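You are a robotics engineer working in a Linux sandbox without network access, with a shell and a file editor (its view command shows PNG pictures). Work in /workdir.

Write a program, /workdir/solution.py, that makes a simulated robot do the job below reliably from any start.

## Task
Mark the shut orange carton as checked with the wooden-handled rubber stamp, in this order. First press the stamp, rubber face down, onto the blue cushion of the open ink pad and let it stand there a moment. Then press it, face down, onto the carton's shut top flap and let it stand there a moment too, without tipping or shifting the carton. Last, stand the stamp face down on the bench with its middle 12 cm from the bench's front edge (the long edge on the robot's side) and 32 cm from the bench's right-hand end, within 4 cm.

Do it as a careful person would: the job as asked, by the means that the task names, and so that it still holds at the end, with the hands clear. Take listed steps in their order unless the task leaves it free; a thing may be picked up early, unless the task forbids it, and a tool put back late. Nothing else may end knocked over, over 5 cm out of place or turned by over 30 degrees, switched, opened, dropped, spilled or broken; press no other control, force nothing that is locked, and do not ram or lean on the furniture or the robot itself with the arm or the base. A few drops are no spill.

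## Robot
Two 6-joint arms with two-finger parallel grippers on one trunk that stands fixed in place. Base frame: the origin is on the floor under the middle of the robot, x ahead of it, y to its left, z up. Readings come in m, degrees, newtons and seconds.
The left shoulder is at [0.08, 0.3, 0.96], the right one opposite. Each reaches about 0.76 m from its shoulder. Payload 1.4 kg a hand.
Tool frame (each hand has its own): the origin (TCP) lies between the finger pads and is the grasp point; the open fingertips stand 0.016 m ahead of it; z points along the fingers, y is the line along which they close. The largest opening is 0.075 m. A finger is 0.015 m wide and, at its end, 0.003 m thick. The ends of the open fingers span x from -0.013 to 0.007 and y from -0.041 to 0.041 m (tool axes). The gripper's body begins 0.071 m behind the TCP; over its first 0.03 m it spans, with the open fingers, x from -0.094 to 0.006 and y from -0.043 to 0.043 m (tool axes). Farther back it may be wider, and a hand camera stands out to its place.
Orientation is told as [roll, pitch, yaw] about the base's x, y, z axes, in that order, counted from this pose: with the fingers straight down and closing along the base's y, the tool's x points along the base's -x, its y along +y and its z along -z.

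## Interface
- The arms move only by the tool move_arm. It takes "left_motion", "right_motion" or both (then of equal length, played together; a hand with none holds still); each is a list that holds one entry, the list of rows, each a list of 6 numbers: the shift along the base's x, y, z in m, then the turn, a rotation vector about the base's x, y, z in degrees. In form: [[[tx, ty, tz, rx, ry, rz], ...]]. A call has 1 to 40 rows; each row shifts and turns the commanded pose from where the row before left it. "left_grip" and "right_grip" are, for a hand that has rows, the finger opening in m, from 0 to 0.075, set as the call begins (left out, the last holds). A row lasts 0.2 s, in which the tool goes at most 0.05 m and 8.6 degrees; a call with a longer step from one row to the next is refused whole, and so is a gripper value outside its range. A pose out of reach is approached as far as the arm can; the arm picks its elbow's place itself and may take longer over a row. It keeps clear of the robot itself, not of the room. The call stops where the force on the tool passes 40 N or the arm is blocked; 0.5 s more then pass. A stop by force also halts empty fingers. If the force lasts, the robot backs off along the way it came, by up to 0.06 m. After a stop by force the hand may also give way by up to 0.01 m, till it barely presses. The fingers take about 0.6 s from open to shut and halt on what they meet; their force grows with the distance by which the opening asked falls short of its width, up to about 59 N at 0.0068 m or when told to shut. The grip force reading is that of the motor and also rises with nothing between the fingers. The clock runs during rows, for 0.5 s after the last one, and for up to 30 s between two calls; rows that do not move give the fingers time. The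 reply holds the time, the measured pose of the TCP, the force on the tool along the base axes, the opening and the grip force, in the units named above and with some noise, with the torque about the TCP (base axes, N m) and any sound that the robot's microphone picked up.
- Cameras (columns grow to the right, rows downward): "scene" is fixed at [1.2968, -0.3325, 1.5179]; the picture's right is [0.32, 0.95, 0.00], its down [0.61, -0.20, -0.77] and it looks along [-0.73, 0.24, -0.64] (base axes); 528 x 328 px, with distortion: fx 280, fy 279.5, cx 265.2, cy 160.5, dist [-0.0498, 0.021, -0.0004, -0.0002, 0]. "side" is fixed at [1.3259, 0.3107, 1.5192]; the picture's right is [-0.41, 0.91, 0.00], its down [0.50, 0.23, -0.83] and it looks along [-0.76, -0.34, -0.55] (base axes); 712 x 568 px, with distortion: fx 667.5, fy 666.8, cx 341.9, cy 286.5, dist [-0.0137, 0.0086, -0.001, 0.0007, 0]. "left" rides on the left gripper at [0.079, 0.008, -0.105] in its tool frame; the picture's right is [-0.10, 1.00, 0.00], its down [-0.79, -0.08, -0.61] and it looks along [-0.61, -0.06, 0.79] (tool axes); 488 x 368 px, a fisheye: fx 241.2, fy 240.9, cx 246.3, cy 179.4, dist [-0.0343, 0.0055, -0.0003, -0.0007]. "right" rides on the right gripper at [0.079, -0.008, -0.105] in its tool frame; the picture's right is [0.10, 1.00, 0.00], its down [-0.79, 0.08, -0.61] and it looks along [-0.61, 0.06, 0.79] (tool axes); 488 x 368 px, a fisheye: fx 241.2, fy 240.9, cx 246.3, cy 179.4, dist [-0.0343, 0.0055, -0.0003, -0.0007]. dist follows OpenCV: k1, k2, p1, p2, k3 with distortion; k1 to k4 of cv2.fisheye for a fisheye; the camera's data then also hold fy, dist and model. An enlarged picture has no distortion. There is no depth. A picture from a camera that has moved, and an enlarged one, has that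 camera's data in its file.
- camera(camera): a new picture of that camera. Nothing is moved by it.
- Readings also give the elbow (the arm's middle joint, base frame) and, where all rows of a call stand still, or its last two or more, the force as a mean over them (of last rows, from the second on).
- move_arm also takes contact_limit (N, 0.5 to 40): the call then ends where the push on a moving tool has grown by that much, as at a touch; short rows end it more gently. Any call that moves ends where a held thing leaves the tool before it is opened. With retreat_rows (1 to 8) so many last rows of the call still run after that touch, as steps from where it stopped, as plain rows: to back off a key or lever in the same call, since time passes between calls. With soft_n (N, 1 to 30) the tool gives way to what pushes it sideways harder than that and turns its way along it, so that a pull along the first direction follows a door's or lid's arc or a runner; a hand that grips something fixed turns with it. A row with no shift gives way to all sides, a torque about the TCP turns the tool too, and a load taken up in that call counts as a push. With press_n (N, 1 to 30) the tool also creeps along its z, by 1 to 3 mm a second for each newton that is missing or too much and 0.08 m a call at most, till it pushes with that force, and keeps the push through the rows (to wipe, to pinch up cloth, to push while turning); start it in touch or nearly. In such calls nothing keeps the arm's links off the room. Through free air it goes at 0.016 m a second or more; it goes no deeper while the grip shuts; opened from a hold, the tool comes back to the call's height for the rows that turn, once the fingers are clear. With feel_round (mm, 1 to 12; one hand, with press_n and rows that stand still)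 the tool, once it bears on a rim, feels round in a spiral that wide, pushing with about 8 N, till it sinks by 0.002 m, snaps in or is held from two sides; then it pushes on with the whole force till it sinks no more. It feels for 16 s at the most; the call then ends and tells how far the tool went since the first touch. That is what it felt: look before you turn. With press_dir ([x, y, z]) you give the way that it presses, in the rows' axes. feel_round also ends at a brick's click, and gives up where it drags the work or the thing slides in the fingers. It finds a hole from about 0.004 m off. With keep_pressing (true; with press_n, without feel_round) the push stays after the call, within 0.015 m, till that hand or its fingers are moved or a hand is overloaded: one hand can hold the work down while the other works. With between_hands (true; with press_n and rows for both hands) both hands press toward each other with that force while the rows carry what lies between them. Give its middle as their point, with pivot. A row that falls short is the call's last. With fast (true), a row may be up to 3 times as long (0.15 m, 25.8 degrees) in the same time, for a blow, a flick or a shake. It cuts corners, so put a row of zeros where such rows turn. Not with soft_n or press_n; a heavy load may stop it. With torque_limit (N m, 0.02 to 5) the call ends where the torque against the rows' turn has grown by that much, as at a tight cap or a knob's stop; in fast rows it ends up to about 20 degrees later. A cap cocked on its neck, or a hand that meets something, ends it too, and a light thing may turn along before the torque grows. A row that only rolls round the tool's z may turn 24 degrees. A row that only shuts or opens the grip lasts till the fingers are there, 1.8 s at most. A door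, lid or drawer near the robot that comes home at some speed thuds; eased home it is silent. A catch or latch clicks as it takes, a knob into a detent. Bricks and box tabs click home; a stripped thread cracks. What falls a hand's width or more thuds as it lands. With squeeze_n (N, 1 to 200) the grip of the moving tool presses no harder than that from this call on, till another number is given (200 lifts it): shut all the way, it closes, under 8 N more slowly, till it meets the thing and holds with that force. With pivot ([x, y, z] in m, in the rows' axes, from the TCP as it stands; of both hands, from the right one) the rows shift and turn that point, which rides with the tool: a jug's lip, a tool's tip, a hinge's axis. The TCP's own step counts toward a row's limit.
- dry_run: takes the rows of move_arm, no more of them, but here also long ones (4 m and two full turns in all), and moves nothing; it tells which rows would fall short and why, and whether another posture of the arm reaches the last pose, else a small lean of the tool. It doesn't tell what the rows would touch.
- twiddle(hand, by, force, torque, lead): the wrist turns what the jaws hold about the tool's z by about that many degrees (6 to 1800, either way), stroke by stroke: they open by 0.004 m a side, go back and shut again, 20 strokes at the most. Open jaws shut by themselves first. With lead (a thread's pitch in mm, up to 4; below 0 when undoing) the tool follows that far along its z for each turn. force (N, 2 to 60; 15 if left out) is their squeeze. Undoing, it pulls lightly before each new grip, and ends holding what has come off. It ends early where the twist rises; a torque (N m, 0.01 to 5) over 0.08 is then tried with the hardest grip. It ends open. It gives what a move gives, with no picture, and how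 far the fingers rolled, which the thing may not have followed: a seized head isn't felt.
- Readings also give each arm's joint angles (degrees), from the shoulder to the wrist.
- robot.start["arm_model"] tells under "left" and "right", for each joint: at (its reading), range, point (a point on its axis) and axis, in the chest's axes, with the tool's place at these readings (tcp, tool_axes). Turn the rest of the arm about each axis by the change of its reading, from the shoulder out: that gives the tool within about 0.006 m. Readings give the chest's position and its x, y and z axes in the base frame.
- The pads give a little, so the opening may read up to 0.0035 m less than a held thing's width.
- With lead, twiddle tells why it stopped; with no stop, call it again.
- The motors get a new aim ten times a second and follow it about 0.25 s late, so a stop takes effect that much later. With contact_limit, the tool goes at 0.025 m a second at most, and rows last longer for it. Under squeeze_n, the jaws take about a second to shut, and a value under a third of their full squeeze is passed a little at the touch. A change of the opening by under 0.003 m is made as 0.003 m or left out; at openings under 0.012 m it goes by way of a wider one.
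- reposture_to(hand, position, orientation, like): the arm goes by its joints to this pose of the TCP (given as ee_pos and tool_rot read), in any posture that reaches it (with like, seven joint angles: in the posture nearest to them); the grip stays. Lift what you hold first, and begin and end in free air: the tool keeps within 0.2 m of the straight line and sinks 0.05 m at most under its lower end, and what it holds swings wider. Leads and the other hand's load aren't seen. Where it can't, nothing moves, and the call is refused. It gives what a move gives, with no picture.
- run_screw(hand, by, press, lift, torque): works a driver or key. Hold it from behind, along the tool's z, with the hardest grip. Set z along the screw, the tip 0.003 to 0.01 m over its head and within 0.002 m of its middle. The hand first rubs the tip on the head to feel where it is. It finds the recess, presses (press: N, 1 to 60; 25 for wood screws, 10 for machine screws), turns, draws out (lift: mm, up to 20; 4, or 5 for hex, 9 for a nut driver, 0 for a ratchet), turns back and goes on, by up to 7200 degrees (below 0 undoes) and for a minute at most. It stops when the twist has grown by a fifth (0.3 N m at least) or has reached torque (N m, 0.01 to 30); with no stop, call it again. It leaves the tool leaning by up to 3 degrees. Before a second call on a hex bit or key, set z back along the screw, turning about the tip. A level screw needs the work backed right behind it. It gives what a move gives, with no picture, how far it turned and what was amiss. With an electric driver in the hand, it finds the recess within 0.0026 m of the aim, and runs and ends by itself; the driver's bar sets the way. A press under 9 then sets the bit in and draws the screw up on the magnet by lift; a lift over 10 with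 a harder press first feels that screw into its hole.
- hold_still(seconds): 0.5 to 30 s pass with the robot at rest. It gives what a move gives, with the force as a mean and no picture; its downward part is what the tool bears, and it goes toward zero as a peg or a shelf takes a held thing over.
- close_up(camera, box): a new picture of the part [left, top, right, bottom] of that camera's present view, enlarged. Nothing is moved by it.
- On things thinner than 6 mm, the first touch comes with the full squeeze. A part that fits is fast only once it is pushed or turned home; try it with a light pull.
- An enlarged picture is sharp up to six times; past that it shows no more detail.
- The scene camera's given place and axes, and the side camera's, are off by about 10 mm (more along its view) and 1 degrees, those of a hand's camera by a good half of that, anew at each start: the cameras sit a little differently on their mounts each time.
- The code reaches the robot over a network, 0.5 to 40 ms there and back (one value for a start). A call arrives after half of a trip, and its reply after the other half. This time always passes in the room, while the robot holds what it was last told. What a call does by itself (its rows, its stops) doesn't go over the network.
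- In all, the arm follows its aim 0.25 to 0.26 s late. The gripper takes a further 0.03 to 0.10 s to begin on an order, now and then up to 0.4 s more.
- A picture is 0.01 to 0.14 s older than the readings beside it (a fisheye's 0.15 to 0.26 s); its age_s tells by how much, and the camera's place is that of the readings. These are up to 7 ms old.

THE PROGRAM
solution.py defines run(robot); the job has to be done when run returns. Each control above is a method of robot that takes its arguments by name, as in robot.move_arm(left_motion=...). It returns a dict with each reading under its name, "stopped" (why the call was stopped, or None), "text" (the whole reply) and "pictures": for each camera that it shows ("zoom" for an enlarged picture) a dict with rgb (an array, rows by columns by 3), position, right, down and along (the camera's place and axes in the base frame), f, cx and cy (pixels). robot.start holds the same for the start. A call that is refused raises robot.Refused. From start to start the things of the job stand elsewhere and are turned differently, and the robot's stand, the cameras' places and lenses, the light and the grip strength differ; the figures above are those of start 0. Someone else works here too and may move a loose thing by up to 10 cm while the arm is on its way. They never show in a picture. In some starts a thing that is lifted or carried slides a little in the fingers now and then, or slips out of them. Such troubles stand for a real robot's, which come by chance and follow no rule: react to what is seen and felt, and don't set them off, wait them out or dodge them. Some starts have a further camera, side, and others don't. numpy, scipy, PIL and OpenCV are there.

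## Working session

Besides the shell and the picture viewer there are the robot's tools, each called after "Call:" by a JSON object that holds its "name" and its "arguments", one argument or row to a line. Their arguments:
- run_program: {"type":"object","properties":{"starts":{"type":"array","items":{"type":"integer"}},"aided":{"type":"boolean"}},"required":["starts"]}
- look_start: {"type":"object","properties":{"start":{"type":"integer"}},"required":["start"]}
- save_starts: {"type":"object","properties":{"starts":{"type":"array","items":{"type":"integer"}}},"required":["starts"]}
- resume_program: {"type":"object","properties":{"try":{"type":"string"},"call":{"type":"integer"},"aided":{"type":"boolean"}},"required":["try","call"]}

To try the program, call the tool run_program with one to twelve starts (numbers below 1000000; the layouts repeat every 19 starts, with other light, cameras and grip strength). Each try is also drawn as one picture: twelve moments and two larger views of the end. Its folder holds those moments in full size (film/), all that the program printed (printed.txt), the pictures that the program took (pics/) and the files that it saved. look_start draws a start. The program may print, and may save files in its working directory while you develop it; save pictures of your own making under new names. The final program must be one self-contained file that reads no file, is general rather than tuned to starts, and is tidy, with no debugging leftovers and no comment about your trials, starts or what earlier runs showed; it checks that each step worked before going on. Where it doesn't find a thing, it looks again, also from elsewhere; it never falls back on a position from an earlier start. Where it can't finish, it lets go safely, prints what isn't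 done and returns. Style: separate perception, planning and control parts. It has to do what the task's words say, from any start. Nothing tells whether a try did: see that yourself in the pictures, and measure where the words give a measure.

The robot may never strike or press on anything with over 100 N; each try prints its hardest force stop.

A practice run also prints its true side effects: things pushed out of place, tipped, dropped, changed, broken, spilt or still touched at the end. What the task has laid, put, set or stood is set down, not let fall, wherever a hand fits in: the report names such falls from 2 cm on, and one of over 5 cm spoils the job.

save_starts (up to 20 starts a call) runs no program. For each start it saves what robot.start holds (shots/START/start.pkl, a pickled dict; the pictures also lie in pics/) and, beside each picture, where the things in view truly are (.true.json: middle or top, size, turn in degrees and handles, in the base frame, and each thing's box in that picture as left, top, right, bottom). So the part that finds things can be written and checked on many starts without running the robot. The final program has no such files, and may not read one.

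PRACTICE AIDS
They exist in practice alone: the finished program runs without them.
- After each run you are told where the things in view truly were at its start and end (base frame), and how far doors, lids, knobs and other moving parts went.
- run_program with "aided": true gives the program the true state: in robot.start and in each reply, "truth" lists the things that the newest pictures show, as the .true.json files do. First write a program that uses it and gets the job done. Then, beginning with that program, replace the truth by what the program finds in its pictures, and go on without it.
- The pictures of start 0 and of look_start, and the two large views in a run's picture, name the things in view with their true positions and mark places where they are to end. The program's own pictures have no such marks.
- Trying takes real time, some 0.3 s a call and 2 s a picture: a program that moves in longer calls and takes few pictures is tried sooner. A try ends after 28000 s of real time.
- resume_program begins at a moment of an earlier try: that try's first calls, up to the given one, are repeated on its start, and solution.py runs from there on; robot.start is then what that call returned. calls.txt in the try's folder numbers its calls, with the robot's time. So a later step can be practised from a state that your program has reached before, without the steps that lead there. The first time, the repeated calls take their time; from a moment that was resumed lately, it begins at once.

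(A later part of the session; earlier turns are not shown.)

```bash
cd /workdir; cat src/b_perception.py
```

```text
# ======================================================================================
# Perception
# ======================================================================================

FINGERTIPS = np.array([[0.006, -0.0388, 0.0138], [0.006, 0.0388, 0.0138]])   # open, in tool axes
FISHEYE_RIM = 1.03                                   # angle from the optical axis
FIT_SCALES = (40, 20, 10, 5, 3, 2, 1.5, 1.2, 1.2, 1.2)   # pixels, coarse to fine


def gripper_parts(opening):
    """The convex parts of the gripper that its own camera sees, in tool axes."""
    sections = ((0.016, (-0.01, 0.005), 0.003), (-0.03, (-0.025, 0.007), 0.012), (-0.071, (-0.05, 0.007), 0.028))
    finger = np.array([[x, opening / 2 + y, z] for z, xs, thickness in sections for x in xs for y in (0, thickness)])
    return [finger, finger * [1, -1, 1], box(0.05, 0.05, -0.12, -0.066) - [0.044, 0, 0]]


def camera_pose(data):
    axes = np.array([data["right"], data["down"], data["along"]], float).T
    return Pose(np.array(data["position"], float), Rotation.from_matrix(axes).as_matrix())


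class Picture:
    """One picture with its lens and its camera's pose; a hand camera's also has the tool's pose."""

    def __init__(self, data, pose=None, hand=None, tool=None):
        self.rgb = np.asarray(data["rgb"])
        self.size = np.array(self.rgb.shape[1::-1])
        self.focal = np.array([data["f"], data.get("fy", data["f"])])
        self.centre = np.array([data["cx"], data["cy"]])
        self.fisheye = data.get("model") == "fisheye"
        self.dist = np.array(data.get("dist", np.zeros(5)), float)
        self.pose = pose or camera_pose(data)
        self.hand, self.tool = hand, tool
        self.hidden = np.zeros(self.rgb.shape[:2], np.uint8)
        self.colour = self.white_balanced()
        self.hsv = cv2.cvtColor(self.colour, cv2.COLOR_RGB2HSV)
        self.tones = np.sqrt(self.colour)
        self.masks = {}

    def white_balanced(self):
        colour = cv2.GaussianBlur(self.rgb.astype(np.float32) / 255, (0, 0), 0.6)
        _, saturation, value = cv2.split(cv2.cvtColor(colour, cv2.COLOR_RGB2HSV))
        grey = colour[(saturation < 0.2) & (value > 0.1) & (value < 0.9)]
        cast = np.median(grey[:, 0] / grey[:, 2]) if len(grey) > 500 else 1.0
        return colour * np.array([cast ** -0.5, 1, cast ** 0.5], np.float32)

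    def bend(self, squared):
        """Radial distortion, by the square of the angle (fisheye) or of the radius."""
        terms = self.dist[::-1] if self.fisheye else self.dist[[4, 1, 0]]
        return np.polyval(np.r_[terms, 1], squared)

    def pixels(self, local):
        """Where points given in the camera's axes show, and whether they do."""
        across = np.maximum(np.linalg.norm(local[..., :2], axis=-1), 1e-9)
        angle = np.arctan2(across, local[..., 2])
        radius = np.minimum(angle, 1.5) if self.fisheye else np.tan(np.minimum(angle, 1.2))
        uv = local[..., :2] * (radius * self.bend(radius ** 2) / across)[..., None] * self.focal + self.centre
        inside = ((uv >= 1) & (uv <= self.size - 2)).all(-1)
        return uv, inside & (angle < (FISHEYE_RIM if self.fisheye else 1.2))

    def project(self, points):
        return self.pixels(self.pose.local(points))

    def rays(self, uv):
        """Directions, in the camera's axes, through these pixels."""
        flat = (np.asarray(uv, float) - self.centre) / self.focal
        bent = np.maximum(np.linalg.norm(flat, axis=-1, keepdims=True), 1e-9)
        radius = bent
        for _ in range(8):
            radius = bent / self.bend(radius ** 2)
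        angle = radius if self.fisheye else np.arctan(radius)
        return np.concatenate([flat / bent * np.sin(angle), np.cos(angle)], -1)

    def sample(self, layer, local):
        """A layer's values at points given in the camera's axes, and whether they are in plain view."""
        uv, seen = self.pixels(local)
        column, row = np.moveaxis(np.clip(np.rint(uv), 0, self.size - 1).astype(int), -1, 0)
        return layer[row, column], seen & (self.hidden[row, column] == 0)

    def silhouette(self, parts, pose, grow=0):
        drawn = np.zeros_like(self.hidden)
        for part in parts:
            local = self.pose.local(pose.place(part))
            local[:, 2] = np.maximum(local[:, 2], 0.01)
            ring = local[cv2.convexHull((local[:, :2] / local[:, 2:]).astype(np.float32), returnPoints=False)[:, 0]]
            ring = np.linspace(ring, np.roll(ring, -1, 0), 6, axis=1).reshape(-1, 3)
            cv2.fillPoly(drawn, [np.rint(self.pixels(ring)[0]).astype(np.int32)], 1)
        return cv2.dilate(drawn, np.ones((2 * grow + 1,) * 2, np.uint8))

    def hide(self, parts, pose):
        self.hidden |= self.silhouette(parts, pose, grow=3)

    def hide_spheres(self, centres, radii):
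        local = self.pose.local(centres)
        sizes = 1.25 * self.focal[0] * radii / np.linalg.norm(local, axis=1)
        for (u, v), size, depth in zip(self.pixels(local)[0], sizes, local[:, 2]):
            if depth > 0.03:
                cv2.circle(self.hidden, (int(u), int(v)), int(size), 1, -1)

    def mask(self, shape):
        """Pixels in the shape's colour, ending where that colour has faded by half."""
        if shape not in self.masks:
            hue, saturation, _ = cv2.split(self.hsv)
            strength = np.abs(self.colour[..., 0] - self.colour[..., 2])
            rough = ((hue > shape.hues[0]) & (hue < shape.hues[1]) & (saturation > shape.saturation)
                     & (strength > 0.03)).astype(np.uint8)
            near = np.ones((5, 5), np.uint8)
            strong = strength > 0.5 * cv2.dilate(strength * rough, near)
            trimmed = cv2.erode(rough, near) | (rough & strong)
            self.masks[shape] = cv2.morphologyEx(trimmed, cv2.MORPH_OPEN, np.ones((3, 3), np.uint8))
        return self.masks[shape]

    def patches_at(self, shape, pose, grow):
        """The patches in the shape's colour that lie mostly where the shape would show."""
        count, labels = cv2.connectedComponents(self.mask(shape))
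        inside = np.bincount(labels[self.silhouette(shape.parts, pose, grow) > 0], minlength=count)
        chosen = inside > np.maximum(0.3 * np.bincount(labels.ravel()), 8)
        chosen[0] = False
        return chosen[labels]

    def bare_bench(self):
        """Pixels that show the dark mat or the dull green top."""
        hue, saturation, value = cv2.split(cv2.GaussianBlur(self.hsv, (0, 0), 0.8))
        green = (hue > 110) & (hue < 190) & (saturation > 0.12)
        ground = self.sample(value, self.pose.local(bench_grid(0.02, USUAL_BENCH_HEIGHT)))
        usual = np.percentile(ground[0][ground[1]], 35) if ground[1].any() else 0.25
        return (green & (value < 2.1 * usual) & (saturation < 0.6)) | ((saturation < 0.3) & (value < 1.7 * usual))


def bench_grid(step, height):
    x, y = (np.arange(low, high, step) for low, high in WORK_AREA.T)
    return np.stack(np.broadcast_arrays(x[:, None], y[None, :], height), -1)


def outside_hull(corners, points):
    """Signed distances of points in a plane from the convex hull of the corners."""
    ring = corners[cv2.convexHull(corners.astype(np.float32), returnPoints=False)[:, 0]]
    sides = np.roll(ring, -1, 0) - ring
    normals = sides[:, ::-1] * [1, -1] / (np.linalg.norm(sides, axis=1)[:, None] + 1e-12)
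    return (points @ normals.T - (normals * ring).sum(1)).max(1)


class Outline:
    """The edge of a coloured patch, to which a shape can be fitted."""

    def __init__(self, picture, shape, patch):
        self.picture, self.shape, self.patch = picture, shape, patch
        uv = np.vstack([np.argwhere(patch[:, 1:] != patch[:, :-1]) + [0, 0.5],
                        np.argwhere(patch[1:] != patch[:-1]) + [0.5, 0]])[:, ::-1]
        rays = picture.rays(uv)
        ahead = unit(rays.mean(0))
        right = unit(np.cross([0, 1, 0], ahead))
        self.axes = np.array([right, np.cross(ahead, right), ahead])
        points = self.flatten(rays)
        usable = picture.sample(patch, rays)[1]
        if len(shape.parts) == 1:
            usable &= outside_hull(points, points) > -2.5
        self.points = points[usable][::1 + usable.sum() // 150]

    def flatten(self, local):
        local = local @ self.axes.T
        return self.picture.focal[0] * local[:, :2] / np.maximum(local[:, 2:], 1e-3)

    def misfit(self, pose, camera=None):
        """How far, in pixels, each edge point lies outside the shape at this pose."""
        seen = (camera or self.picture.pose).inverse() @ pose
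        return np.min([outside_hull(self.flatten(seen.place(part)), self.points) for part in self.shape.parts], 0)

    def score(self, pose):
        """0 to 1: how well the shape at this pose explains the patch."""
        drawn = (self.picture.silhouette(self.shape.parts, pose) > 0) & (self.picture.hidden == 0)
        if drawn.sum() < 30 or self.patch[drawn].mean() < self.shape.fill:
            return 0.0
        misfit = self.misfit(pose)
        slack = 0.8 + 0.012 * np.sqrt(drawn.sum())
        return max(0.0, np.mean(np.abs(misfit) < slack) - 2 * np.mean(misfit > 2.5 * slack))


def outline_of(picture, shape, patch):
    outline = Outline(picture, shape, patch) if patch.sum() >= 30 else None
    return outline if outline and len(outline.points) >= 20 else None


def robust_fit(misfit, spread, scales=FIT_SCALES):
    """Parameters, of prior mean 0, that bring the misfit down. Points inside a shape count less."""
    spread = np.asarray(spread, float)
    x = np.zeros(len(spread))
    for scale in scales:
        now = misfit(x)
        slopes = np.array([misfit(x + step) - now for step in 1e-4 * np.eye(len(x))]).T / 1e-4
        weights = 0.5 / max(1, scale / 3) / (1 + (now / np.where(now > 0, 2 * scale, scale)) ** 2)
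        normal = slopes.T @ (weights[:, None] * slopes) + np.diag(spread ** -2)
        x -= np.linalg.solve(normal, slopes.T @ (weights * now) + x / spread ** 2)
    return x


def fit_pose(outline, guess, shift, lean, yaw, scales=FIT_SCALES):
    """The pose near a guess that fits an outline; shift, lean and yaw are the guess's uncertainties."""
    middle = guess.place(outline.shape.middle)

    def varied(x):
        return guess.turned(x[:3], middle).shifted(x[3:])

    spread = np.r_[lean, lean, yaw, np.broadcast_to(shift, 3)]
    return varied(robust_fit(lambda x: outline.misfit(varied(x)), spread, scales))


def track(picture, shape, guess, shift, lean, yaw):
    """The shape's pose near where it is expected, or None if the picture doesn't bear that out."""
    distance = np.linalg.norm(guess.place(shape.middle) - picture.pose.pos)
    grow = int(np.clip(picture.focal[0] * np.max(shift) / distance, 4, 30))
    best, best_score = None, 0.55
    for scales in (FIT_SCALES[3:], FIT_SCALES):
        outline = outline_of(picture, shape, picture.patches_at(shape, guess, grow))
        if outline is None:
            return None
        pose = fit_pose(outline, guess, shift, lean, yaw, scales)
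        outline = outline_of(picture, shape, picture.patches_at(shape, pose, 3))
        if outline is not None:
            pose = fit_pose(outline, pose, shift, lean / 2, yaw, FIT_SCALES[5:])
            score = outline.score(pose)
            if score > best_score:
                best, best_score = pose, score
    return best


def stamp_contour(picture, pose):
    """Points of the stamp, in its own axes, along its outline in plain view, with the outline's normals."""
    seen = picture.pose.inverse() @ pose
    flat = [local[:, :2] / np.maximum(local[:, 2:], 0.01) for local in map(seen.place, STAMP_SOLID)]
    points, normals = [], []
    for i, part in enumerate(STAMP_SOLID):
        order = cv2.convexHull(flat[i].astype(np.float32), returnPoints=False)[:, 0]
        order = np.r_[order, order[0]]
        along = picture.focal[0] * np.r_[0, np.cumsum(np.linalg.norm(np.diff(flat[i][order], axis=0), axis=1))]
        ring = np.array([np.interp(np.arange(0, along[-1] + 4, 2.5) % along[-1], along, c) for c in part[order].T]).T
        local = seen.place(ring)
        uv, _ = picture.pixels(local)
        shows = picture.sample(picture.hidden, local)[1]
        for j in set(range(len(STAMP.parts))) - {i}:
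            shows &= picture.focal[0] * outside_hull(flat[j], local[:, :2] / np.maximum(local[:, 2:], 0.01)) > 1
        points.append(ring[1:-1][shows[1:-1]])
        normals.append(unit((uv[2:] - uv[:-2])[:, ::-1] * [1, -1] + 1e-9)[shows[1:-1]])
    return np.vstack(points), np.vstack(normals)


def nearest_edges(picture, uv, normals, reach):
    """How far along each normal the likeliest edge of the picture lies, and how clear it is (0 to 1)."""
    offsets = np.arange(-2.5 * reach - 1.5, 2.5 * reach + 1.6, 0.5)
    across = (uv[:, None] + offsets[:, None] * normals[:, None]).astype(np.float32)
    tones = cv2.remap(picture.tones, across[..., 0], across[..., 1], cv2.INTER_LINEAR, borderMode=cv2.BORDER_REPLICATE)
    contrast = np.linalg.norm(tones[:, 4:] - tones[:, :-4], axis=-1)
    before, here, after = contrast[:, :-2], contrast[:, 1:-1], contrast[:, 2:]
    places = offsets[3:-3] + 0.25 * (after - before) / np.maximum(2 * here - before - after, 1e-6)
    clear = np.where((here >= before) & (here > after), here ** 2 / (here ** 2 + 0.06 ** 2), 0)
    best = np.arange(len(uv)), (clear * np.exp(-0.5 * (offsets[3:-3] / reach) ** 2)).argmax(1)
    return np.where(clear[best] > 0, places[best], 0), clear[best]


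def snap_stamp(picture, guess, shift, lean, yaw, reaches=(5, 4, 3, 2, 1.5, 1.5)):
    """The stamp's pose near a guess that lays its outline on the picture's edges, and how well (0 to 1)."""
    spread = np.r_[lean, lean, yaw, np.broadcast_to(shift, 3)]
    x = np.zeros(6)

    def varied(x):
        return guess.turned(x[:3], guess.place(KNOB)).shifted(x[3:])

    for reach in reaches:
        points, normals = stamp_contour(picture, varied(x))
        if len(points) < 25:
            return guess, 0.0
        uv = picture.project(varied(x).place(points))[0]
        offsets, clear = nearest_edges(picture, uv, normals, reach)
        slopes = np.array([((picture.project(varied(x + step).place(points))[0] - uv) * normals).sum(1)
                           for step in 1e-4 * np.eye(6)]).T / 1e-4
        weights = clear / (1 + (2 * offsets / reach) ** 2) / reach ** 2
        normal = slopes.T @ (weights[:, None] * slopes) + np.diag(spread ** -2)
        x += np.linalg.solve(normal, slopes.T @ (weights * offsets) - x / spread ** 2)
    pose = varied(x)
    wood, in_view = picture.sample(picture.mask(STAMP), picture.pose.local(pose.place(np.linspace(0.35 * KNOB, 0.85 * KNOB))))
    return pose, np.mean(clear * np.exp(-0.5 * offsets ** 2)) * (in_view.any() and wood[in_view].mean() > 0.6)


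@dataclass
class Sighting:
    outline: Outline
    pose: Pose
    rest: Pose
    score: float

    @property
    def middle(self):
        return self.pose.place(self.outline.shape.middle)


def detect(picture, shape, height):
    """All that looks like the shape at rest on a bench of this height, anywhere in the picture."""
    joined = cv2.morphologyEx(picture.mask(shape), cv2.MORPH_CLOSE, np.ones((5, 5), np.uint8))
    count, labels, stats, centres = cv2.connectedComponentsWithStats(joined)
    sightings = []
    for label in 1 + np.argsort(-stats[1:count, cv2.CC_STAT_AREA])[:8]:
        ray = picture.pose.rot @ picture.rays(centres[label])
        outline = outline_of(picture, shape, (labels == label) & (picture.mask(shape) > 0))
        if outline is None or ray[2] > -0.15:
            continue
        for rest in shape.rests:
            middle = picture.pose.pos + ray * (height + rest.place(shape.middle)[2] - picture.pose.pos[2]) / ray[2]
            extent = np.linalg.norm(np.ptp(outline.points, axis=0)) * np.linalg.norm(middle - picture.pose.pos)
            extent /= picture.focal[0] * np.linalg.norm(np.ptp(np.vstack(shape.parts), axis=0))
            if 0.25 < extent < 1.5 and ((middle[:2] > WORK_AREA[0]) & (middle[:2] < WORK_AREA[1])).all():
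                sightings += sight(outline, rest, middle)
    return sightings


def sight(outline, rest, middle):
    """The best fit of an outline's shape, resting so and turned any way, near this point."""
    shape, tried = outline.shape, []
    spread = ((0.08, 0.08, 0.015), 2.5 * DEG, 1.0)
    for yaw in np.arange(0, 180 if rest.lean < 0.1 else 360, 45) * DEG:
        rot = spin("z", yaw) @ rest.rot
        pose = fit_pose(outline, Pose(middle - rot @ shape.middle, rot), *spread, FIT_SCALES[2:7])
        tried.append((np.minimum(np.abs(outline.misfit(pose)), 4).mean(), pose))
    pose = min(tried, key=lambda entry: entry[0])[1]
    whole = outline_of(outline.picture, shape, outline.picture.patches_at(shape, pose, 4))
    if whole is None:
        return []
    pose = fit_pose(whole, pose, *spread, FIT_SCALES[4:])
    score = whole.score(pose)
    plausible = abs(pose.place(shape.middle)[2] - middle[2]) < 0.07 and pose.rot[2] @ rest.rot[2] > np.cos(25 * DEG)
    return [Sighting(whole, pose, rest, score)] if score > 0.5 and plausible else []


def agreeing(sightings):
    """The largest set of sightings, one a picture, that put the thing in one place; the best first."""
    def weight(sighting):
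        return sighting.score ** 3 * min(1.0, np.sqrt(sighting.outline.patch.sum() / 400))

    def same(one, other):
        return one.rest is other.rest and np.linalg.norm(one.middle - other.middle) < 0.08

    groups = []
    for seed in sightings:
        members = sorted((other for other in sightings if same(seed, other)), key=weight)
        groups.append(sorted({id(s.outline.picture): s for s in members}.values(), key=weight, reverse=True))
    return max(groups, key=lambda group: sum(map(weight, group)), default=[])


def adjust(pictures, groups, height, skew_spread):
    """Fit the things, the bench's height and the cameras' errors to all sightings at once.

    The pictures' poses are corrected in place. Returns the things' poses, the bench's height and,
    for each hand, the turn (in tool axes) by which it truly stands off the pose that was assumed.
    """
    starts = {}
    for shape, group in groups.items():
        best = group[0]
        left_over = best.pose.rot @ best.rest.rot.T
        rot = spin("z", np.arctan2(left_over[1, 0], left_over[0, 0])) @ best.rest.rot
        middle = np.r_[np.median([s.middle[:2] for s in group], 0), height + best.rest.place(shape.middle)[2]]
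        starts[shape] = Pose(middle - rot @ shape.middle, rot)
    spread = [0.03] + [skew_spread] * 6 + [0.1, 0.1, 0.5] * len(groups)
    for picture in pictures:
        spread += [0.5 * DEG] * 3 + [0.004] * 3 if picture.hand else [1.0 * DEG] * 3 + [0.01] * 3

    def unpack(x):
        skews = dict(zip(HANDS, x[1:7].reshape(2, 3)))
        things = {shape: pose.turned(yaw * UP, pose.place(shape.middle)).shifted([dx, dy, x[0]])
                  for (shape, pose), (dx, dy, yaw) in zip(starts.items(), x[7:7 + 3 * len(starts)].reshape(-1, 3))}
        cameras = {}
        for picture, error in zip(pictures, x[7 + 3 * len(starts):].reshape(-1, 6)):
            skew = picture.tool.rot @ skews[picture.hand] if picture.hand else 0
            pivot = (picture.tool or picture.pose).pos
            cameras[picture] = picture.pose.turned(error[:3] + skew, pivot).shifted(error[3:])
        return things, skews, cameras

    def misfit(x):
        things, _, cameras = unpack(x)
        return np.concatenate([s.outline.misfit(things[shape], cameras[s.outline.picture])
                               for shape, group in groups.items() for s in group])

    x = robust_fit(misfit, spread)
    things, skews, cameras = unpack(x)
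    for picture, pose in cameras.items():
        picture.pose = pose
    return things, height + x[0], skews


def find_corner(pictures, height, inside):
    """The bench's front right corner (x runs back, y runs left), or None; inside is a point on the bench."""
    step = 0.003
    grid = bench_grid(step, height)
    edges = np.zeros((2,) + grid.shape[:2])
    for picture in pictures:
        local = picture.pose.local(grid)
        light, seen = picture.sample(np.log(picture.colour[..., 1] + 0.02), local)
        bare = picture.sample(picture.bare_bench(), local)[0] & seen
        for axis in (0, 1):
            rise = np.roll(light, 1, axis) - np.roll(light, -1, axis)
            valid = np.roll(bare, -3, axis) & np.roll(bare, -8, axis) & np.roll(seen, 2, axis)
            edges[axis] += np.clip(rise, -0.4, 0.4) * valid
    edges = ndimage.gaussian_filter(edges, (0, 1, 1))
    outward = np.arange(-0.45, -0.02, step)
    along = (np.arange(-0.05, 0.4, 0.01), np.arange(-0.1, 0.15, 0.005))
    best, best_strength = None, 0.0
    for yaw in np.arange(-20, 20.1, 0.5) * DEG:
        frame = level_pose([inside[0], inside[1], height], yaw)
        found, strengths = [], []
        for axis in (0, 1):
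            lines = outward[:, None, None] * frame.rot[:2, axis] + along[axis][:, None] * frame.rot[:2, 1 - axis]
            cells = np.moveaxis((frame.pos[:2] + lines - WORK_AREA[0]) / step, -1, 0)
            profile = ndimage.map_coordinates(edges[axis], cells, order=1).mean(1)
            found.append(outward[profile.argmax()])
            strengths.append(profile.max())
        if min(strengths) > 0.15 and sum(strengths) > best_strength:
            best, best_strength = Pose(frame.place(found + [0]), frame.rot), sum(strengths)
    return best


class Clutter:
    """Room above the bench that no picture shows to be empty, as a field of distances."""
    STEP = 0.01
    TALLEST = 0.14

    def __init__(self, pictures, height):
        self.origin = np.r_[WORK_AREA[0], height]
        levels = np.arange(0, 2 * self.TALLEST, self.STEP)
        voxels = bench_grid(self.STEP, height)[:, :, None] + levels[:, None] * UP
        taken = np.broadcast_to(levels <= self.TALLEST, voxels.shape[:3]).copy()
        for picture in pictures:
            low = picture.bare_bench() | (picture.mask(CUSHION) > 0) | (picture.mask(STAMP) > 0)
            low = cv2.morphologyEx(low.astype(np.uint8), cv2.MORPH_CLOSE, np.ones((3, 3), np.uint8))
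            clear, seen = picture.sample(cv2.erode(low, np.ones((3, 3), np.uint8)), picture.pose.local(voxels))
            taken &= ~(seen & (clear > 0))
        standing = np.logical_and.accumulate(taken[:, :, 1:], axis=2)
        standing = ndimage.binary_opening(np.dstack([standing[:, :, :1], standing]), np.ones((2, 1, 1)))
        self.field = ndimage.distance_transform_edt(~standing) * self.STEP

    def distance(self, points):
        cells = np.moveaxis((points - self.origin) / self.STEP, -1, 0)
        return ndimage.map_coordinates(self.field, cells, order=1, mode="nearest")


def find_mount(picture, given):
    """A hand camera's true pose on its tool, from the open fingertips against something bright, or None."""
    grey = cv2.GaussianBlur(picture.rgb.astype(np.float32).mean(2), (0, 0), 1)
    dark = (grey < (np.median(grey) + np.percentile(grey, 3)) / 2).astype(np.uint8)
    count, labels, stats, centres = cv2.connectedComponentsWithStats(dark)
    fingers = [i for i in range(1, count) if stats[i, cv2.CC_STAT_AREA] > 0.01 * dark.size
               and 0 < stats[i, cv2.CC_STAT_TOP] and (labels[-1] == i).any()]
    if len(fingers) != 2:
        return None
    tips = []
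    for label in sorted(fingers, key=lambda i: centres[i, 0]):
        rows, columns = np.nonzero(labels == label)
        tips.append([columns[rows <= rows.min() + 4].mean(), rows.min()])
    across = [np.eye(3) - np.outer(ray, ray) for ray in picture.rays(tips) @ given.rot.T]
    place = np.linalg.solve(sum(across), sum(a @ tip for a, tip in zip(across, FINGERTIPS)))
    miss = max(np.linalg.norm(a @ (tip - place)) for a, tip in zip(across, FINGERTIPS))
    return Pose(place, given.rot) if miss < 0.0015 and np.linalg.norm(place - given.pos) < 0.035 else None
```

```bash
cd /workdir; cat src/c_planning.py
```

```text
# ======================================================================================
# Planning
# ======================================================================================

JOINTS = [0, 1, 3, 4, 5, 6]                          # of the seven readings; the third never moves
GRIP_POINT = np.array([-0.004, 0.0, 0.004])          # where the knob's middle is held, in tool axes
WIDE_OPEN, KNOB_WIDTH = 0.075, 0.031
TRUNK = box(0.14, 0.42, 0.0, 0.92)
YAWS = np.arange(0, 360, 5) * DEG
HALF = len(YAWS) // 2                                # the stamp is the same after half a turn
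RELAY_COST = 8.0


class Linkage:
    """One arm's kinematics. Its tool poses are the true ones: as read, turned by the hand's skew."""
    WRIST = 0.074
    TCP = np.array([0.044, 0.0, 0.166])              # from the wrist's centre

    def __init__(self, start, hand):
        model = start["arm_model"][hand]
        points = np.array(model["point"])[JOINTS] + start["chest position"]
        upper, fore = np.diff(points[1:4], axis=0)
        self.hand = hand
        self.base = np.r_[points[0, :2], points[1, 2]]
        self.shoulder = np.linalg.norm(points[1] - self.base)
        self.upper, self.fore = np.linalg.norm(upper), np.linalg.norm(fore)
        self.straight = model["at"][JOINTS[2]] * DEG - np.arccos(unit(upper) @ unit(fore))
        self.low, self.high = np.array(model["range"])[JOINTS].T * DEG
        self.low[2] = self.straight + 5 * DEG
        self.skew = np.eye(3)
        self.mount = self.read(start).inverse() @ camera_pose(start["pictures"][hand])

    def read(self, readings):
        rot = Rotation.from_euler("xyz", readings[f"{self.hand}_tool_rot"], degrees=True).as_matrix()
        return Pose(np.array(readings[f"{self.hand}_ee_pos"], float), rot @ FINGERS_DOWN @ self.skew)

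    def chain(self, joints):
        """The elbow, the forearm's end, the wrist's centre with its axes, and the tool."""
        q = np.moveaxis(np.asarray(joints), -1, 0)
        swing = spin("z", -q[0])
        upper, fore, wrist = (swing @ spin("y", pitch)
                              for pitch in (q[1], q[1] + q[2] - self.straight, q[1] + q[2] + q[3] - np.pi))
        elbow = self.base + self.shoulder * swing[..., 0] + self.upper * upper[..., 2]
        end = elbow + self.fore * fore[..., 2]
        centre = end - self.WRIST * wrist[..., 2]
        rot = wrist @ spin("x", q[4] - np.pi / 2) @ FINGERS_DOWN @ spin("z", -q[5])
        return elbow, end, Pose(centre, wrist), Pose(centre + rot @ self.TCP, rot @ self.skew)

    def tool(self, joints):
        return self.chain(joints)[-1]

    def solve(self, tool):
        """The joint angles for tool poses; out of reach, they lie beyond the joints' ranges."""
        rot = tool.rot @ self.skew.T
        centre = tool.pos - rot @ self.TCP - self.base
        swing = np.arctan2(centre[..., 1], centre[..., 0])
        rot = spin("z", -swing) @ rot
        side = np.arcsin(np.clip(rot[..., 1, 2], -1, 1))
        tilt = np.arctan2(rot[..., 0, 2], -rot[..., 2, 2])
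        rest = np.swapaxes(spin("y", -tilt) @ spin("x", side) @ FINGERS_DOWN, -1, -2) @ rot
        out = np.hypot(centre[..., 0], centre[..., 1]) - self.shoulder - self.WRIST * np.sin(tilt)
        up = centre[..., 2] + self.WRIST * np.cos(tilt)
        cosine = (out ** 2 + up ** 2 - self.upper ** 2 - self.fore ** 2) / (2 * self.upper * self.fore)
        bend = np.arccos(np.clip(cosine, -1, 1))
        lift = np.arctan2(out, up) - np.arctan2(self.fore * np.sin(bend), self.upper + self.fore * np.cos(bend))
        elbow = bend + self.straight
        return np.stack([-swing, lift, elbow, np.pi - tilt - lift - elbow, side + np.pi / 2,
                         -np.arctan2(rest[..., 1, 0], rest[..., 1, 1])], -1)

    def nearest(self, tool):
        """Joint angles well within range that come close to the tool poses."""
        return np.clip(self.solve(tool), self.low + 8 * DEG, self.high - 8 * DEG)

    def rise_rates(self, joints, point):
        """How fast a point of the tool rises as each joint turns."""
        return (self.tool(joints + 1e-4 * np.eye(6)).place(point)[:, 2] - self.tool(joints).place(point)[2]) / 1e-4

    def spheres(self, joints, opening, stamp=None):
        """Centres and radii of balls that cover the hand, the forearm and a held stamp (in tool axes)."""
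        camera = np.array([0.083, 0.008 if self.hand == "left" else -0.008, -0.111])
        balls = [(*camera, 0.02), (0.03, 0, -0.135, 0.02), (-0.044, 0, -0.125, 0.035)]
        for side in (-1, 1):
            y = side * opening / 2
            balls += [(-0.003, y + side * 0.002, 0.007, 0.01), (-0.01, y + side * 0.008, -0.02, 0.017),
                      (-0.03, y + side * 0.008, -0.052, 0.033), (-0.044, side * 0.025, -0.085, 0.045)]
        if stamp is not None:
            balls += [(*stamp.place([x, 0, 0.018]), 0.018) for x in (-0.018, 0.018)]
        balls = np.array(balls)
        elbow, end, wrist, tool = self.chain(joints)
        links = np.stack([wrist.pos, wrist.place([0.05, 0, 0]), end, 0.7 * end + 0.3 * elbow,
                          0.4 * end + 0.6 * elbow, elbow], -2)
        return np.concatenate([tool.place(balls[:, :3]), links], -2), np.r_[balls[:, 3], 0.04, 0.04, [0.05] * 4]


def box_distance(corners, pose, points):
    low, high = corners.min(0), corners.max(0)
    beyond = np.abs(pose.local(points) - (low + high) / 2) - (high - low) / 2
    return np.linalg.norm(np.maximum(beyond, 0), axis=-1) + np.minimum(beyond.max(-1), 0)


@dataclass
class Scene:
    """What is known of the bench. A stamp that is in a hand is not among the things."""
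    things: dict
    height: float
    corner: Pose = None
    clutter: Clutter = None

    def on_bench(self, from_front, from_end):
        return np.r_[self.corner.place([from_front, from_end, 0])[:2], self.height]

    def crowding(self, centres, radii, berth, mind_stamp=True):
        """0 where the balls keep a berth all round, 1 for each thing they touch, and more if they cut in."""
        gaps = [(centres[..., 2] - self.height, 1), (box_distance(TRUNK, level_pose(np.zeros(3)), centres), 1)]
        for shape, corners, care in ((CARTON, CARTON.parts[0], 1.5), (CUSHION, PAD_CASE, 0.7),
                                     (STAMP, np.vstack(STAMP.parts), 1)):
            if shape in self.things and (mind_stamp or shape is not STAMP):
                gaps.append((box_distance(corners, self.things[shape], centres), care))
        total = sum(np.maximum(0, 1 - (gap - radii).min(-1) / (care * berth)) ** 2 for gap, care in gaps)
        if self.clutter:
            total = total + 0.3 * np.clip(1 - (self.clutter.distance(centres) - radii).min(-1) / berth, 0, 1.6) ** 2
        return total

    def free_spots(self):
        """Bare places near the robot where the stamp can wait for another grasp."""
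        spots = np.array([self.on_bench(x, y) for x in (0.07, 0.14, 0.21) for y in np.arange(0.08, 0.6, 0.08)])
        free = np.linalg.norm(spots - self.on_bench(FROM_FRONT, FROM_END), axis=1) > 0.075
        free &= self.clutter.distance(spots + 0.01 * UP) > 0.055
        free &= box_distance(PAD_CASE, self.things[CUSHION], spots) > 0.045
        free &= box_distance(CARTON.parts[0], self.things[CARTON], spots) > 0.07
        return [level_pose(spot) for spot in spots[free]]


@dataclass(eq=False)
class Station:
    """Somewhere the stamp is stood: on a thing, or on the bench."""
    task: str
    thing: Shape
    force: float         # newtons with which it is pressed down
    leeway: float        # how far off the middle it may stand
    regrasp_cost: float

    def place(self, scene):
        return scene.things[self.thing] if self.thing else level_pose(scene.on_bench(FROM_FRONT, FROM_END))

    def yaw_costs(self, scene):
        off = np.abs((YAWS[:HALF] - self.place(scene).yaw + np.pi / 2) % np.pi - np.pi / 2)
        if self.thing is CUSHION:
            return np.where(off < 16 * DEG, (off / (10 * DEG)) ** 2, np.inf)
        return 0.3 * np.sin(2 * off) ** 2 * (self.thing is CARTON)


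INK = Station("ink the stamp on the pad", CUSHION, 8.0, 0.01, 3.0)
MARK = Station("stamp the carton", CARTON, 6.0, 0.015, np.inf)
PUT_AWAY = Station("stand the stamp at its place on the bench", None, 0.0, 0.025, 0.0)
RELAY = Station("set the stamp down to take it anew", None, 0.0, 0.03, 0.0)


def stand_off(tool, share=1.0):
    """Where the open hand is clear of the knob, before and after a grasp."""
    return tool.shifted(share * (0.025 * UP - 0.045 * tool.rot[..., 2]))


def strain(scene, linkage, tools, opening, stamp=None, mind_stamp=False):
    """The cost of holding the tool at these poses: infinite out of reach or against something."""
    joints = linkage.solve(tools)
    margins = np.minimum(joints - linkage.low, linkage.high - joints)
    cost = np.full(joints.shape[:-1], np.inf)
    within = margins.min(-1) > 3 * DEG
    if within.any():
        joints, margins = joints[within], margins[within]
        centres, radii = linkage.spheres(joints, opening, stamp)
        crowding = scene.crowding(centres, radii, 0.025, mind_stamp)
        carton_gap = (box_distance(CARTON.parts[0], scene.things[CARTON], centres) - radii).min(-1)
        wary = 2.5 * np.maximum(0, 1 - carton_gap / 0.15) ** 2
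        awkward = 0.25 * ((joints[:, 4] - np.pi / 2) ** 2 + joints[:, 5] ** 2)
        near_limit = 4 * (np.maximum(0, 1 - margins / (25 * DEG)) ** 2).sum(-1)
        cost[within] = np.where(crowding < 1.5, 8 * crowding + wary + awkward + near_limit, np.inf)
    return cost


def grasp_costs(scene, linkage, tools):
    """The cost of having the knob between the fingers at these poses, with the ways in and out."""
    slant = 0.6 * (1 + tools.rot[..., 2, 2]) + 3 * tools.rot[..., 2, 1] ** 2
    return (slant + 0.6 * strain(scene, linkage, tools, WIDE_OPEN)
            + 0.2 * strain(scene, linkage, tools.shifted(0.025 * UP), KNOB_WIDTH)
            + 0.2 * strain(scene, linkage, stand_off(tools), WIDE_OPEN))


def tools_at(knob, axes):
    return Pose(knob - axes @ GRIP_POINT, axes)


GRASPS = tools_at(KNOB, np.array([hand_axes(0, tilt * DEG, roll * DEG) for tilt in (*range(-60, 50, 10), *range(50, 76, 5))
                                  for roll in ((0, -25, 25) if tilt > 40 else (0,))]))


@dataclass
class Option:
    """One place to stand the stamp next, with its costs."""
    station: Station
    place: Pose
    reach: np.ndarray    # by grasp and hand's heading
    rest: np.ndarray     # of all that follows, by grasp, stamp's turn in the hand, and stamp's yaw


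class Itinerary:
    """The cheapest ways through the stations that are left, for each grasp and each turn of the stamp in it.

    The grasps are those of GRASPS for either hand, and then the special ones: (linkage, tool poses in the
    stamp's axes). A grasp can be changed where the stamp stands on the pad or on a free spot of the bench.
    """

    def __init__(self, scene, stations, linkages, special=()):
        self.scene = scene
        self.groups = [(linkage, GRASPS) for linkage in linkages] + list(special)
        self.grasps = [(linkage, tools[i]) for linkage, tools in self.groups for i in range(len(tools.pos))]
        self.usual = len(linkages) * len(GRASPS.pos)
        spots = [(spot, self.reach(spot)) for spot in scene.free_spots()]
        self.holding = np.zeros((len(self.grasps), HALF))
        for station in reversed(stations):
            reach = self.reach(station.place(scene))
            rest = np.minimum(self.holding[:, :, None], station.regrasp_cost + self.afresh(reach))
            self.options = [Option(station, station.place(scene), reach, rest + station.yaw_costs(scene))]
            self.holding = self.cheapest(self.options)
            self.options += [Option(RELAY, spot, reach, np.broadcast_to(RELAY_COST + self.afresh(reach), rest.shape))
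                             for spot, reach in spots]
            self.holding = self.cheapest(self.options)

    def reach(self, place):
        stamps = level_pose(place.pos, YAWS)
        return np.vstack([grasp_costs(self.scene, linkage, stamps @ tools[:, None]) for linkage, tools in self.groups])

    @staticmethod
    def by_turn_and_yaw(reach):
        folded = np.minimum(reach[:, :HALF], reach[:, HALF:])
        return folded[:, np.add.outer(np.arange(HALF), np.arange(HALF)) % HALF]

    def afresh(self, reach):
        """The cost to finish with a new grasp of the stamp standing there, by its yaw."""
        return (self.by_turn_and_yaw(reach) + self.holding[:, :, None])[:self.usual].min((0, 1))

    def cheapest(self, options):
        return np.min([(self.by_turn_and_yaw(option.reach) + option.rest).min(2) for option in options], 0)


def lying_grasps(scene, linkage, stamp):
    """Tool poses that pinch the knob of a stamp that lies on the bench, across its handle."""
    along = np.arctan2(stamp.rot[1, 2], stamp.rot[0, 2])
    axes = np.array([hand_axes(along + turned * DEG, tilt * DEG)
                     for turned in (-15, 0, 15, 165, 180, 195) for tilt in range(-70, 61, 10)])
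    tools = tools_at(stamp.place(KNOB) - 0.004 * axes[..., 2], axes)
    return tools[np.isfinite(grasp_costs(scene, linkage, tools))]


def choose_grasp(scene, stations, linkages, present=None):
    """The arm and tool pose with which to take the stamp, or None; present is a pair that is already there."""
    stamp = scene.things[STAMP]
    if stamp.lean < 45 * DEG:
        special = [(present[0], present[1][None])] if present else []
    else:
        special = [(linkage, lying_grasps(scene, linkage, stamp)) for linkage in linkages]
    plan = Itinerary(scene, stations, linkages, [(linkage, stamp.inverse() @ tools) for linkage, tools in special])
    choices = [(linkage, tools[i], cost) for linkage, tools in special
               for i, cost in enumerate(grasp_costs(scene, linkage, tools) * (present is None))]
    choices = [(linkage, tool, cost + rest) for (linkage, tool, cost), rest in zip(choices, plan.holding[plan.usual:, 0])]
    if stamp.lean < 45 * DEG:
        turns = (np.arange(len(YAWS)) - round(stamp.yaw / YAWS[1])) % HALF
        costs = (plan.reach(stamp) + plan.holding[:, turns])[:plan.usual] + INK.regrasp_cost * bool(present)
        grasp, heading = np.unravel_index(costs.argmin(), costs.shape)
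        linkage, tool = plan.grasps[grasp]
        choices.append((linkage, level_pose(stamp.pos, YAWS[heading]) @ tool, costs.min()))
    return min((choice for choice in choices if np.isfinite(choice[2])), key=lambda choice: choice[2], default=None)


def choose_placing(scene, stations, linkages, holder, in_hand):
    """The station at which to stand the held stamp next and the stamp's pose there, or None."""
    plan = Itinerary(scene, stations, linkages, [(holder, in_hand.inverse()[None])])
    choices = []
    for option in plan.options:
        costs = option.reach[-1] + np.tile(option.rest[-1, 0], 2)
        if np.isfinite(costs.min()):
            choices.append((option.station, level_pose(option.place.pos, YAWS[costs.argmin()]), costs.min()))
    return min(choices, key=lambda choice: choice[2], default=None)


def choose_viewpoint(scene, linkage, near, points, picture, opening, stamp):
    """Joint angles, a little above and behind a tool pose, from which the hand's camera sees the points well.

    The picture, any one of that camera, tells which pixels the hand and its load hide.
    """
    ahead = unit(near.rot @ [-0.61, 0, 0.79] * [1, 1, 0] + 1e-6)
    left = np.cross(UP, ahead)
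    poses = [near.turned(dip * DEG * left, near.pos).shifted(up * UP - back * ahead + aside * left)
             for dip in (-10, 0, 10, 20) for up in (0.05, 0.08, 0.11) for back in (0, 0.04, 0.08, 0.12)
             for aside in (-0.04, 0, 0.04)]
    tools = Pose(np.array([pose.pos for pose in poses]), np.array([pose.rot for pose in poses]))
    cameras = tools @ linkage.mount
    local = (points - cameras.pos[:, None]) @ cameras.rot
    seen = np.mean([picture.sample(picture.hidden, local + [0, slack, 0])[1].mean(1) for slack in (-0.008, 0.008)], 0)
    steepness = np.minimum(unit(cameras.pos - points.mean(0))[:, 2], 0.6)
    away = np.linalg.norm(tools.pos - near.pos, axis=1) + 0.2 * np.linalg.norm(turn_vector(tools.rot @ near.rot.T), axis=1)
    costs = 0.3 * strain(scene, linkage, tools, opening, stamp, True) - 6 * seen - 3 * steepness + 10 * away
    return linkage.solve(tools[costs.argmin()]) if np.isfinite(costs.min()) else linkage.nearest(stand_off(near))


def choose_route(scene, linkage, start, goal, opening, stamp=None):
    """Joint angles to pass through, raised and drawn back as far as it takes to keep clear of things."""
    def detours(joints):
        tool = linkage.tool(joints)
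        inward = unit((linkage.base - tool.pos) * [1, 1, 0])
        shifts = np.array([up * UP + back * inward for up in (0.02, 0.06, 0.12, 0.19, 0.26) for back in (0, 0.07, 0.14)])
        return np.vstack([joints, linkage.nearest(tool.shifted(shifts))])

    def cost(one, other):
        centres, radii = linkage.spheres(np.linspace(one, other, 16, axis=-2), opening, stamp)
        steps = np.linalg.norm(np.diff(centres, axis=-3), axis=-1).max(-1)
        crowding = scene.crowding(centres, radii, 0.035) ** 2
        return (steps * (1 + 100 * (crowding[..., 1:] + crowding[..., :-1]))).sum(-1)

    first, last = detours(start), detours(goal)
    costs = cost(start, first)[:, None] + cost(*np.broadcast_arrays(first[:, None], last[None])) + cost(last, goal)
    i, j = np.unravel_index(costs.argmin(), costs.shape)
    return [first[i], last[j], goal]
```

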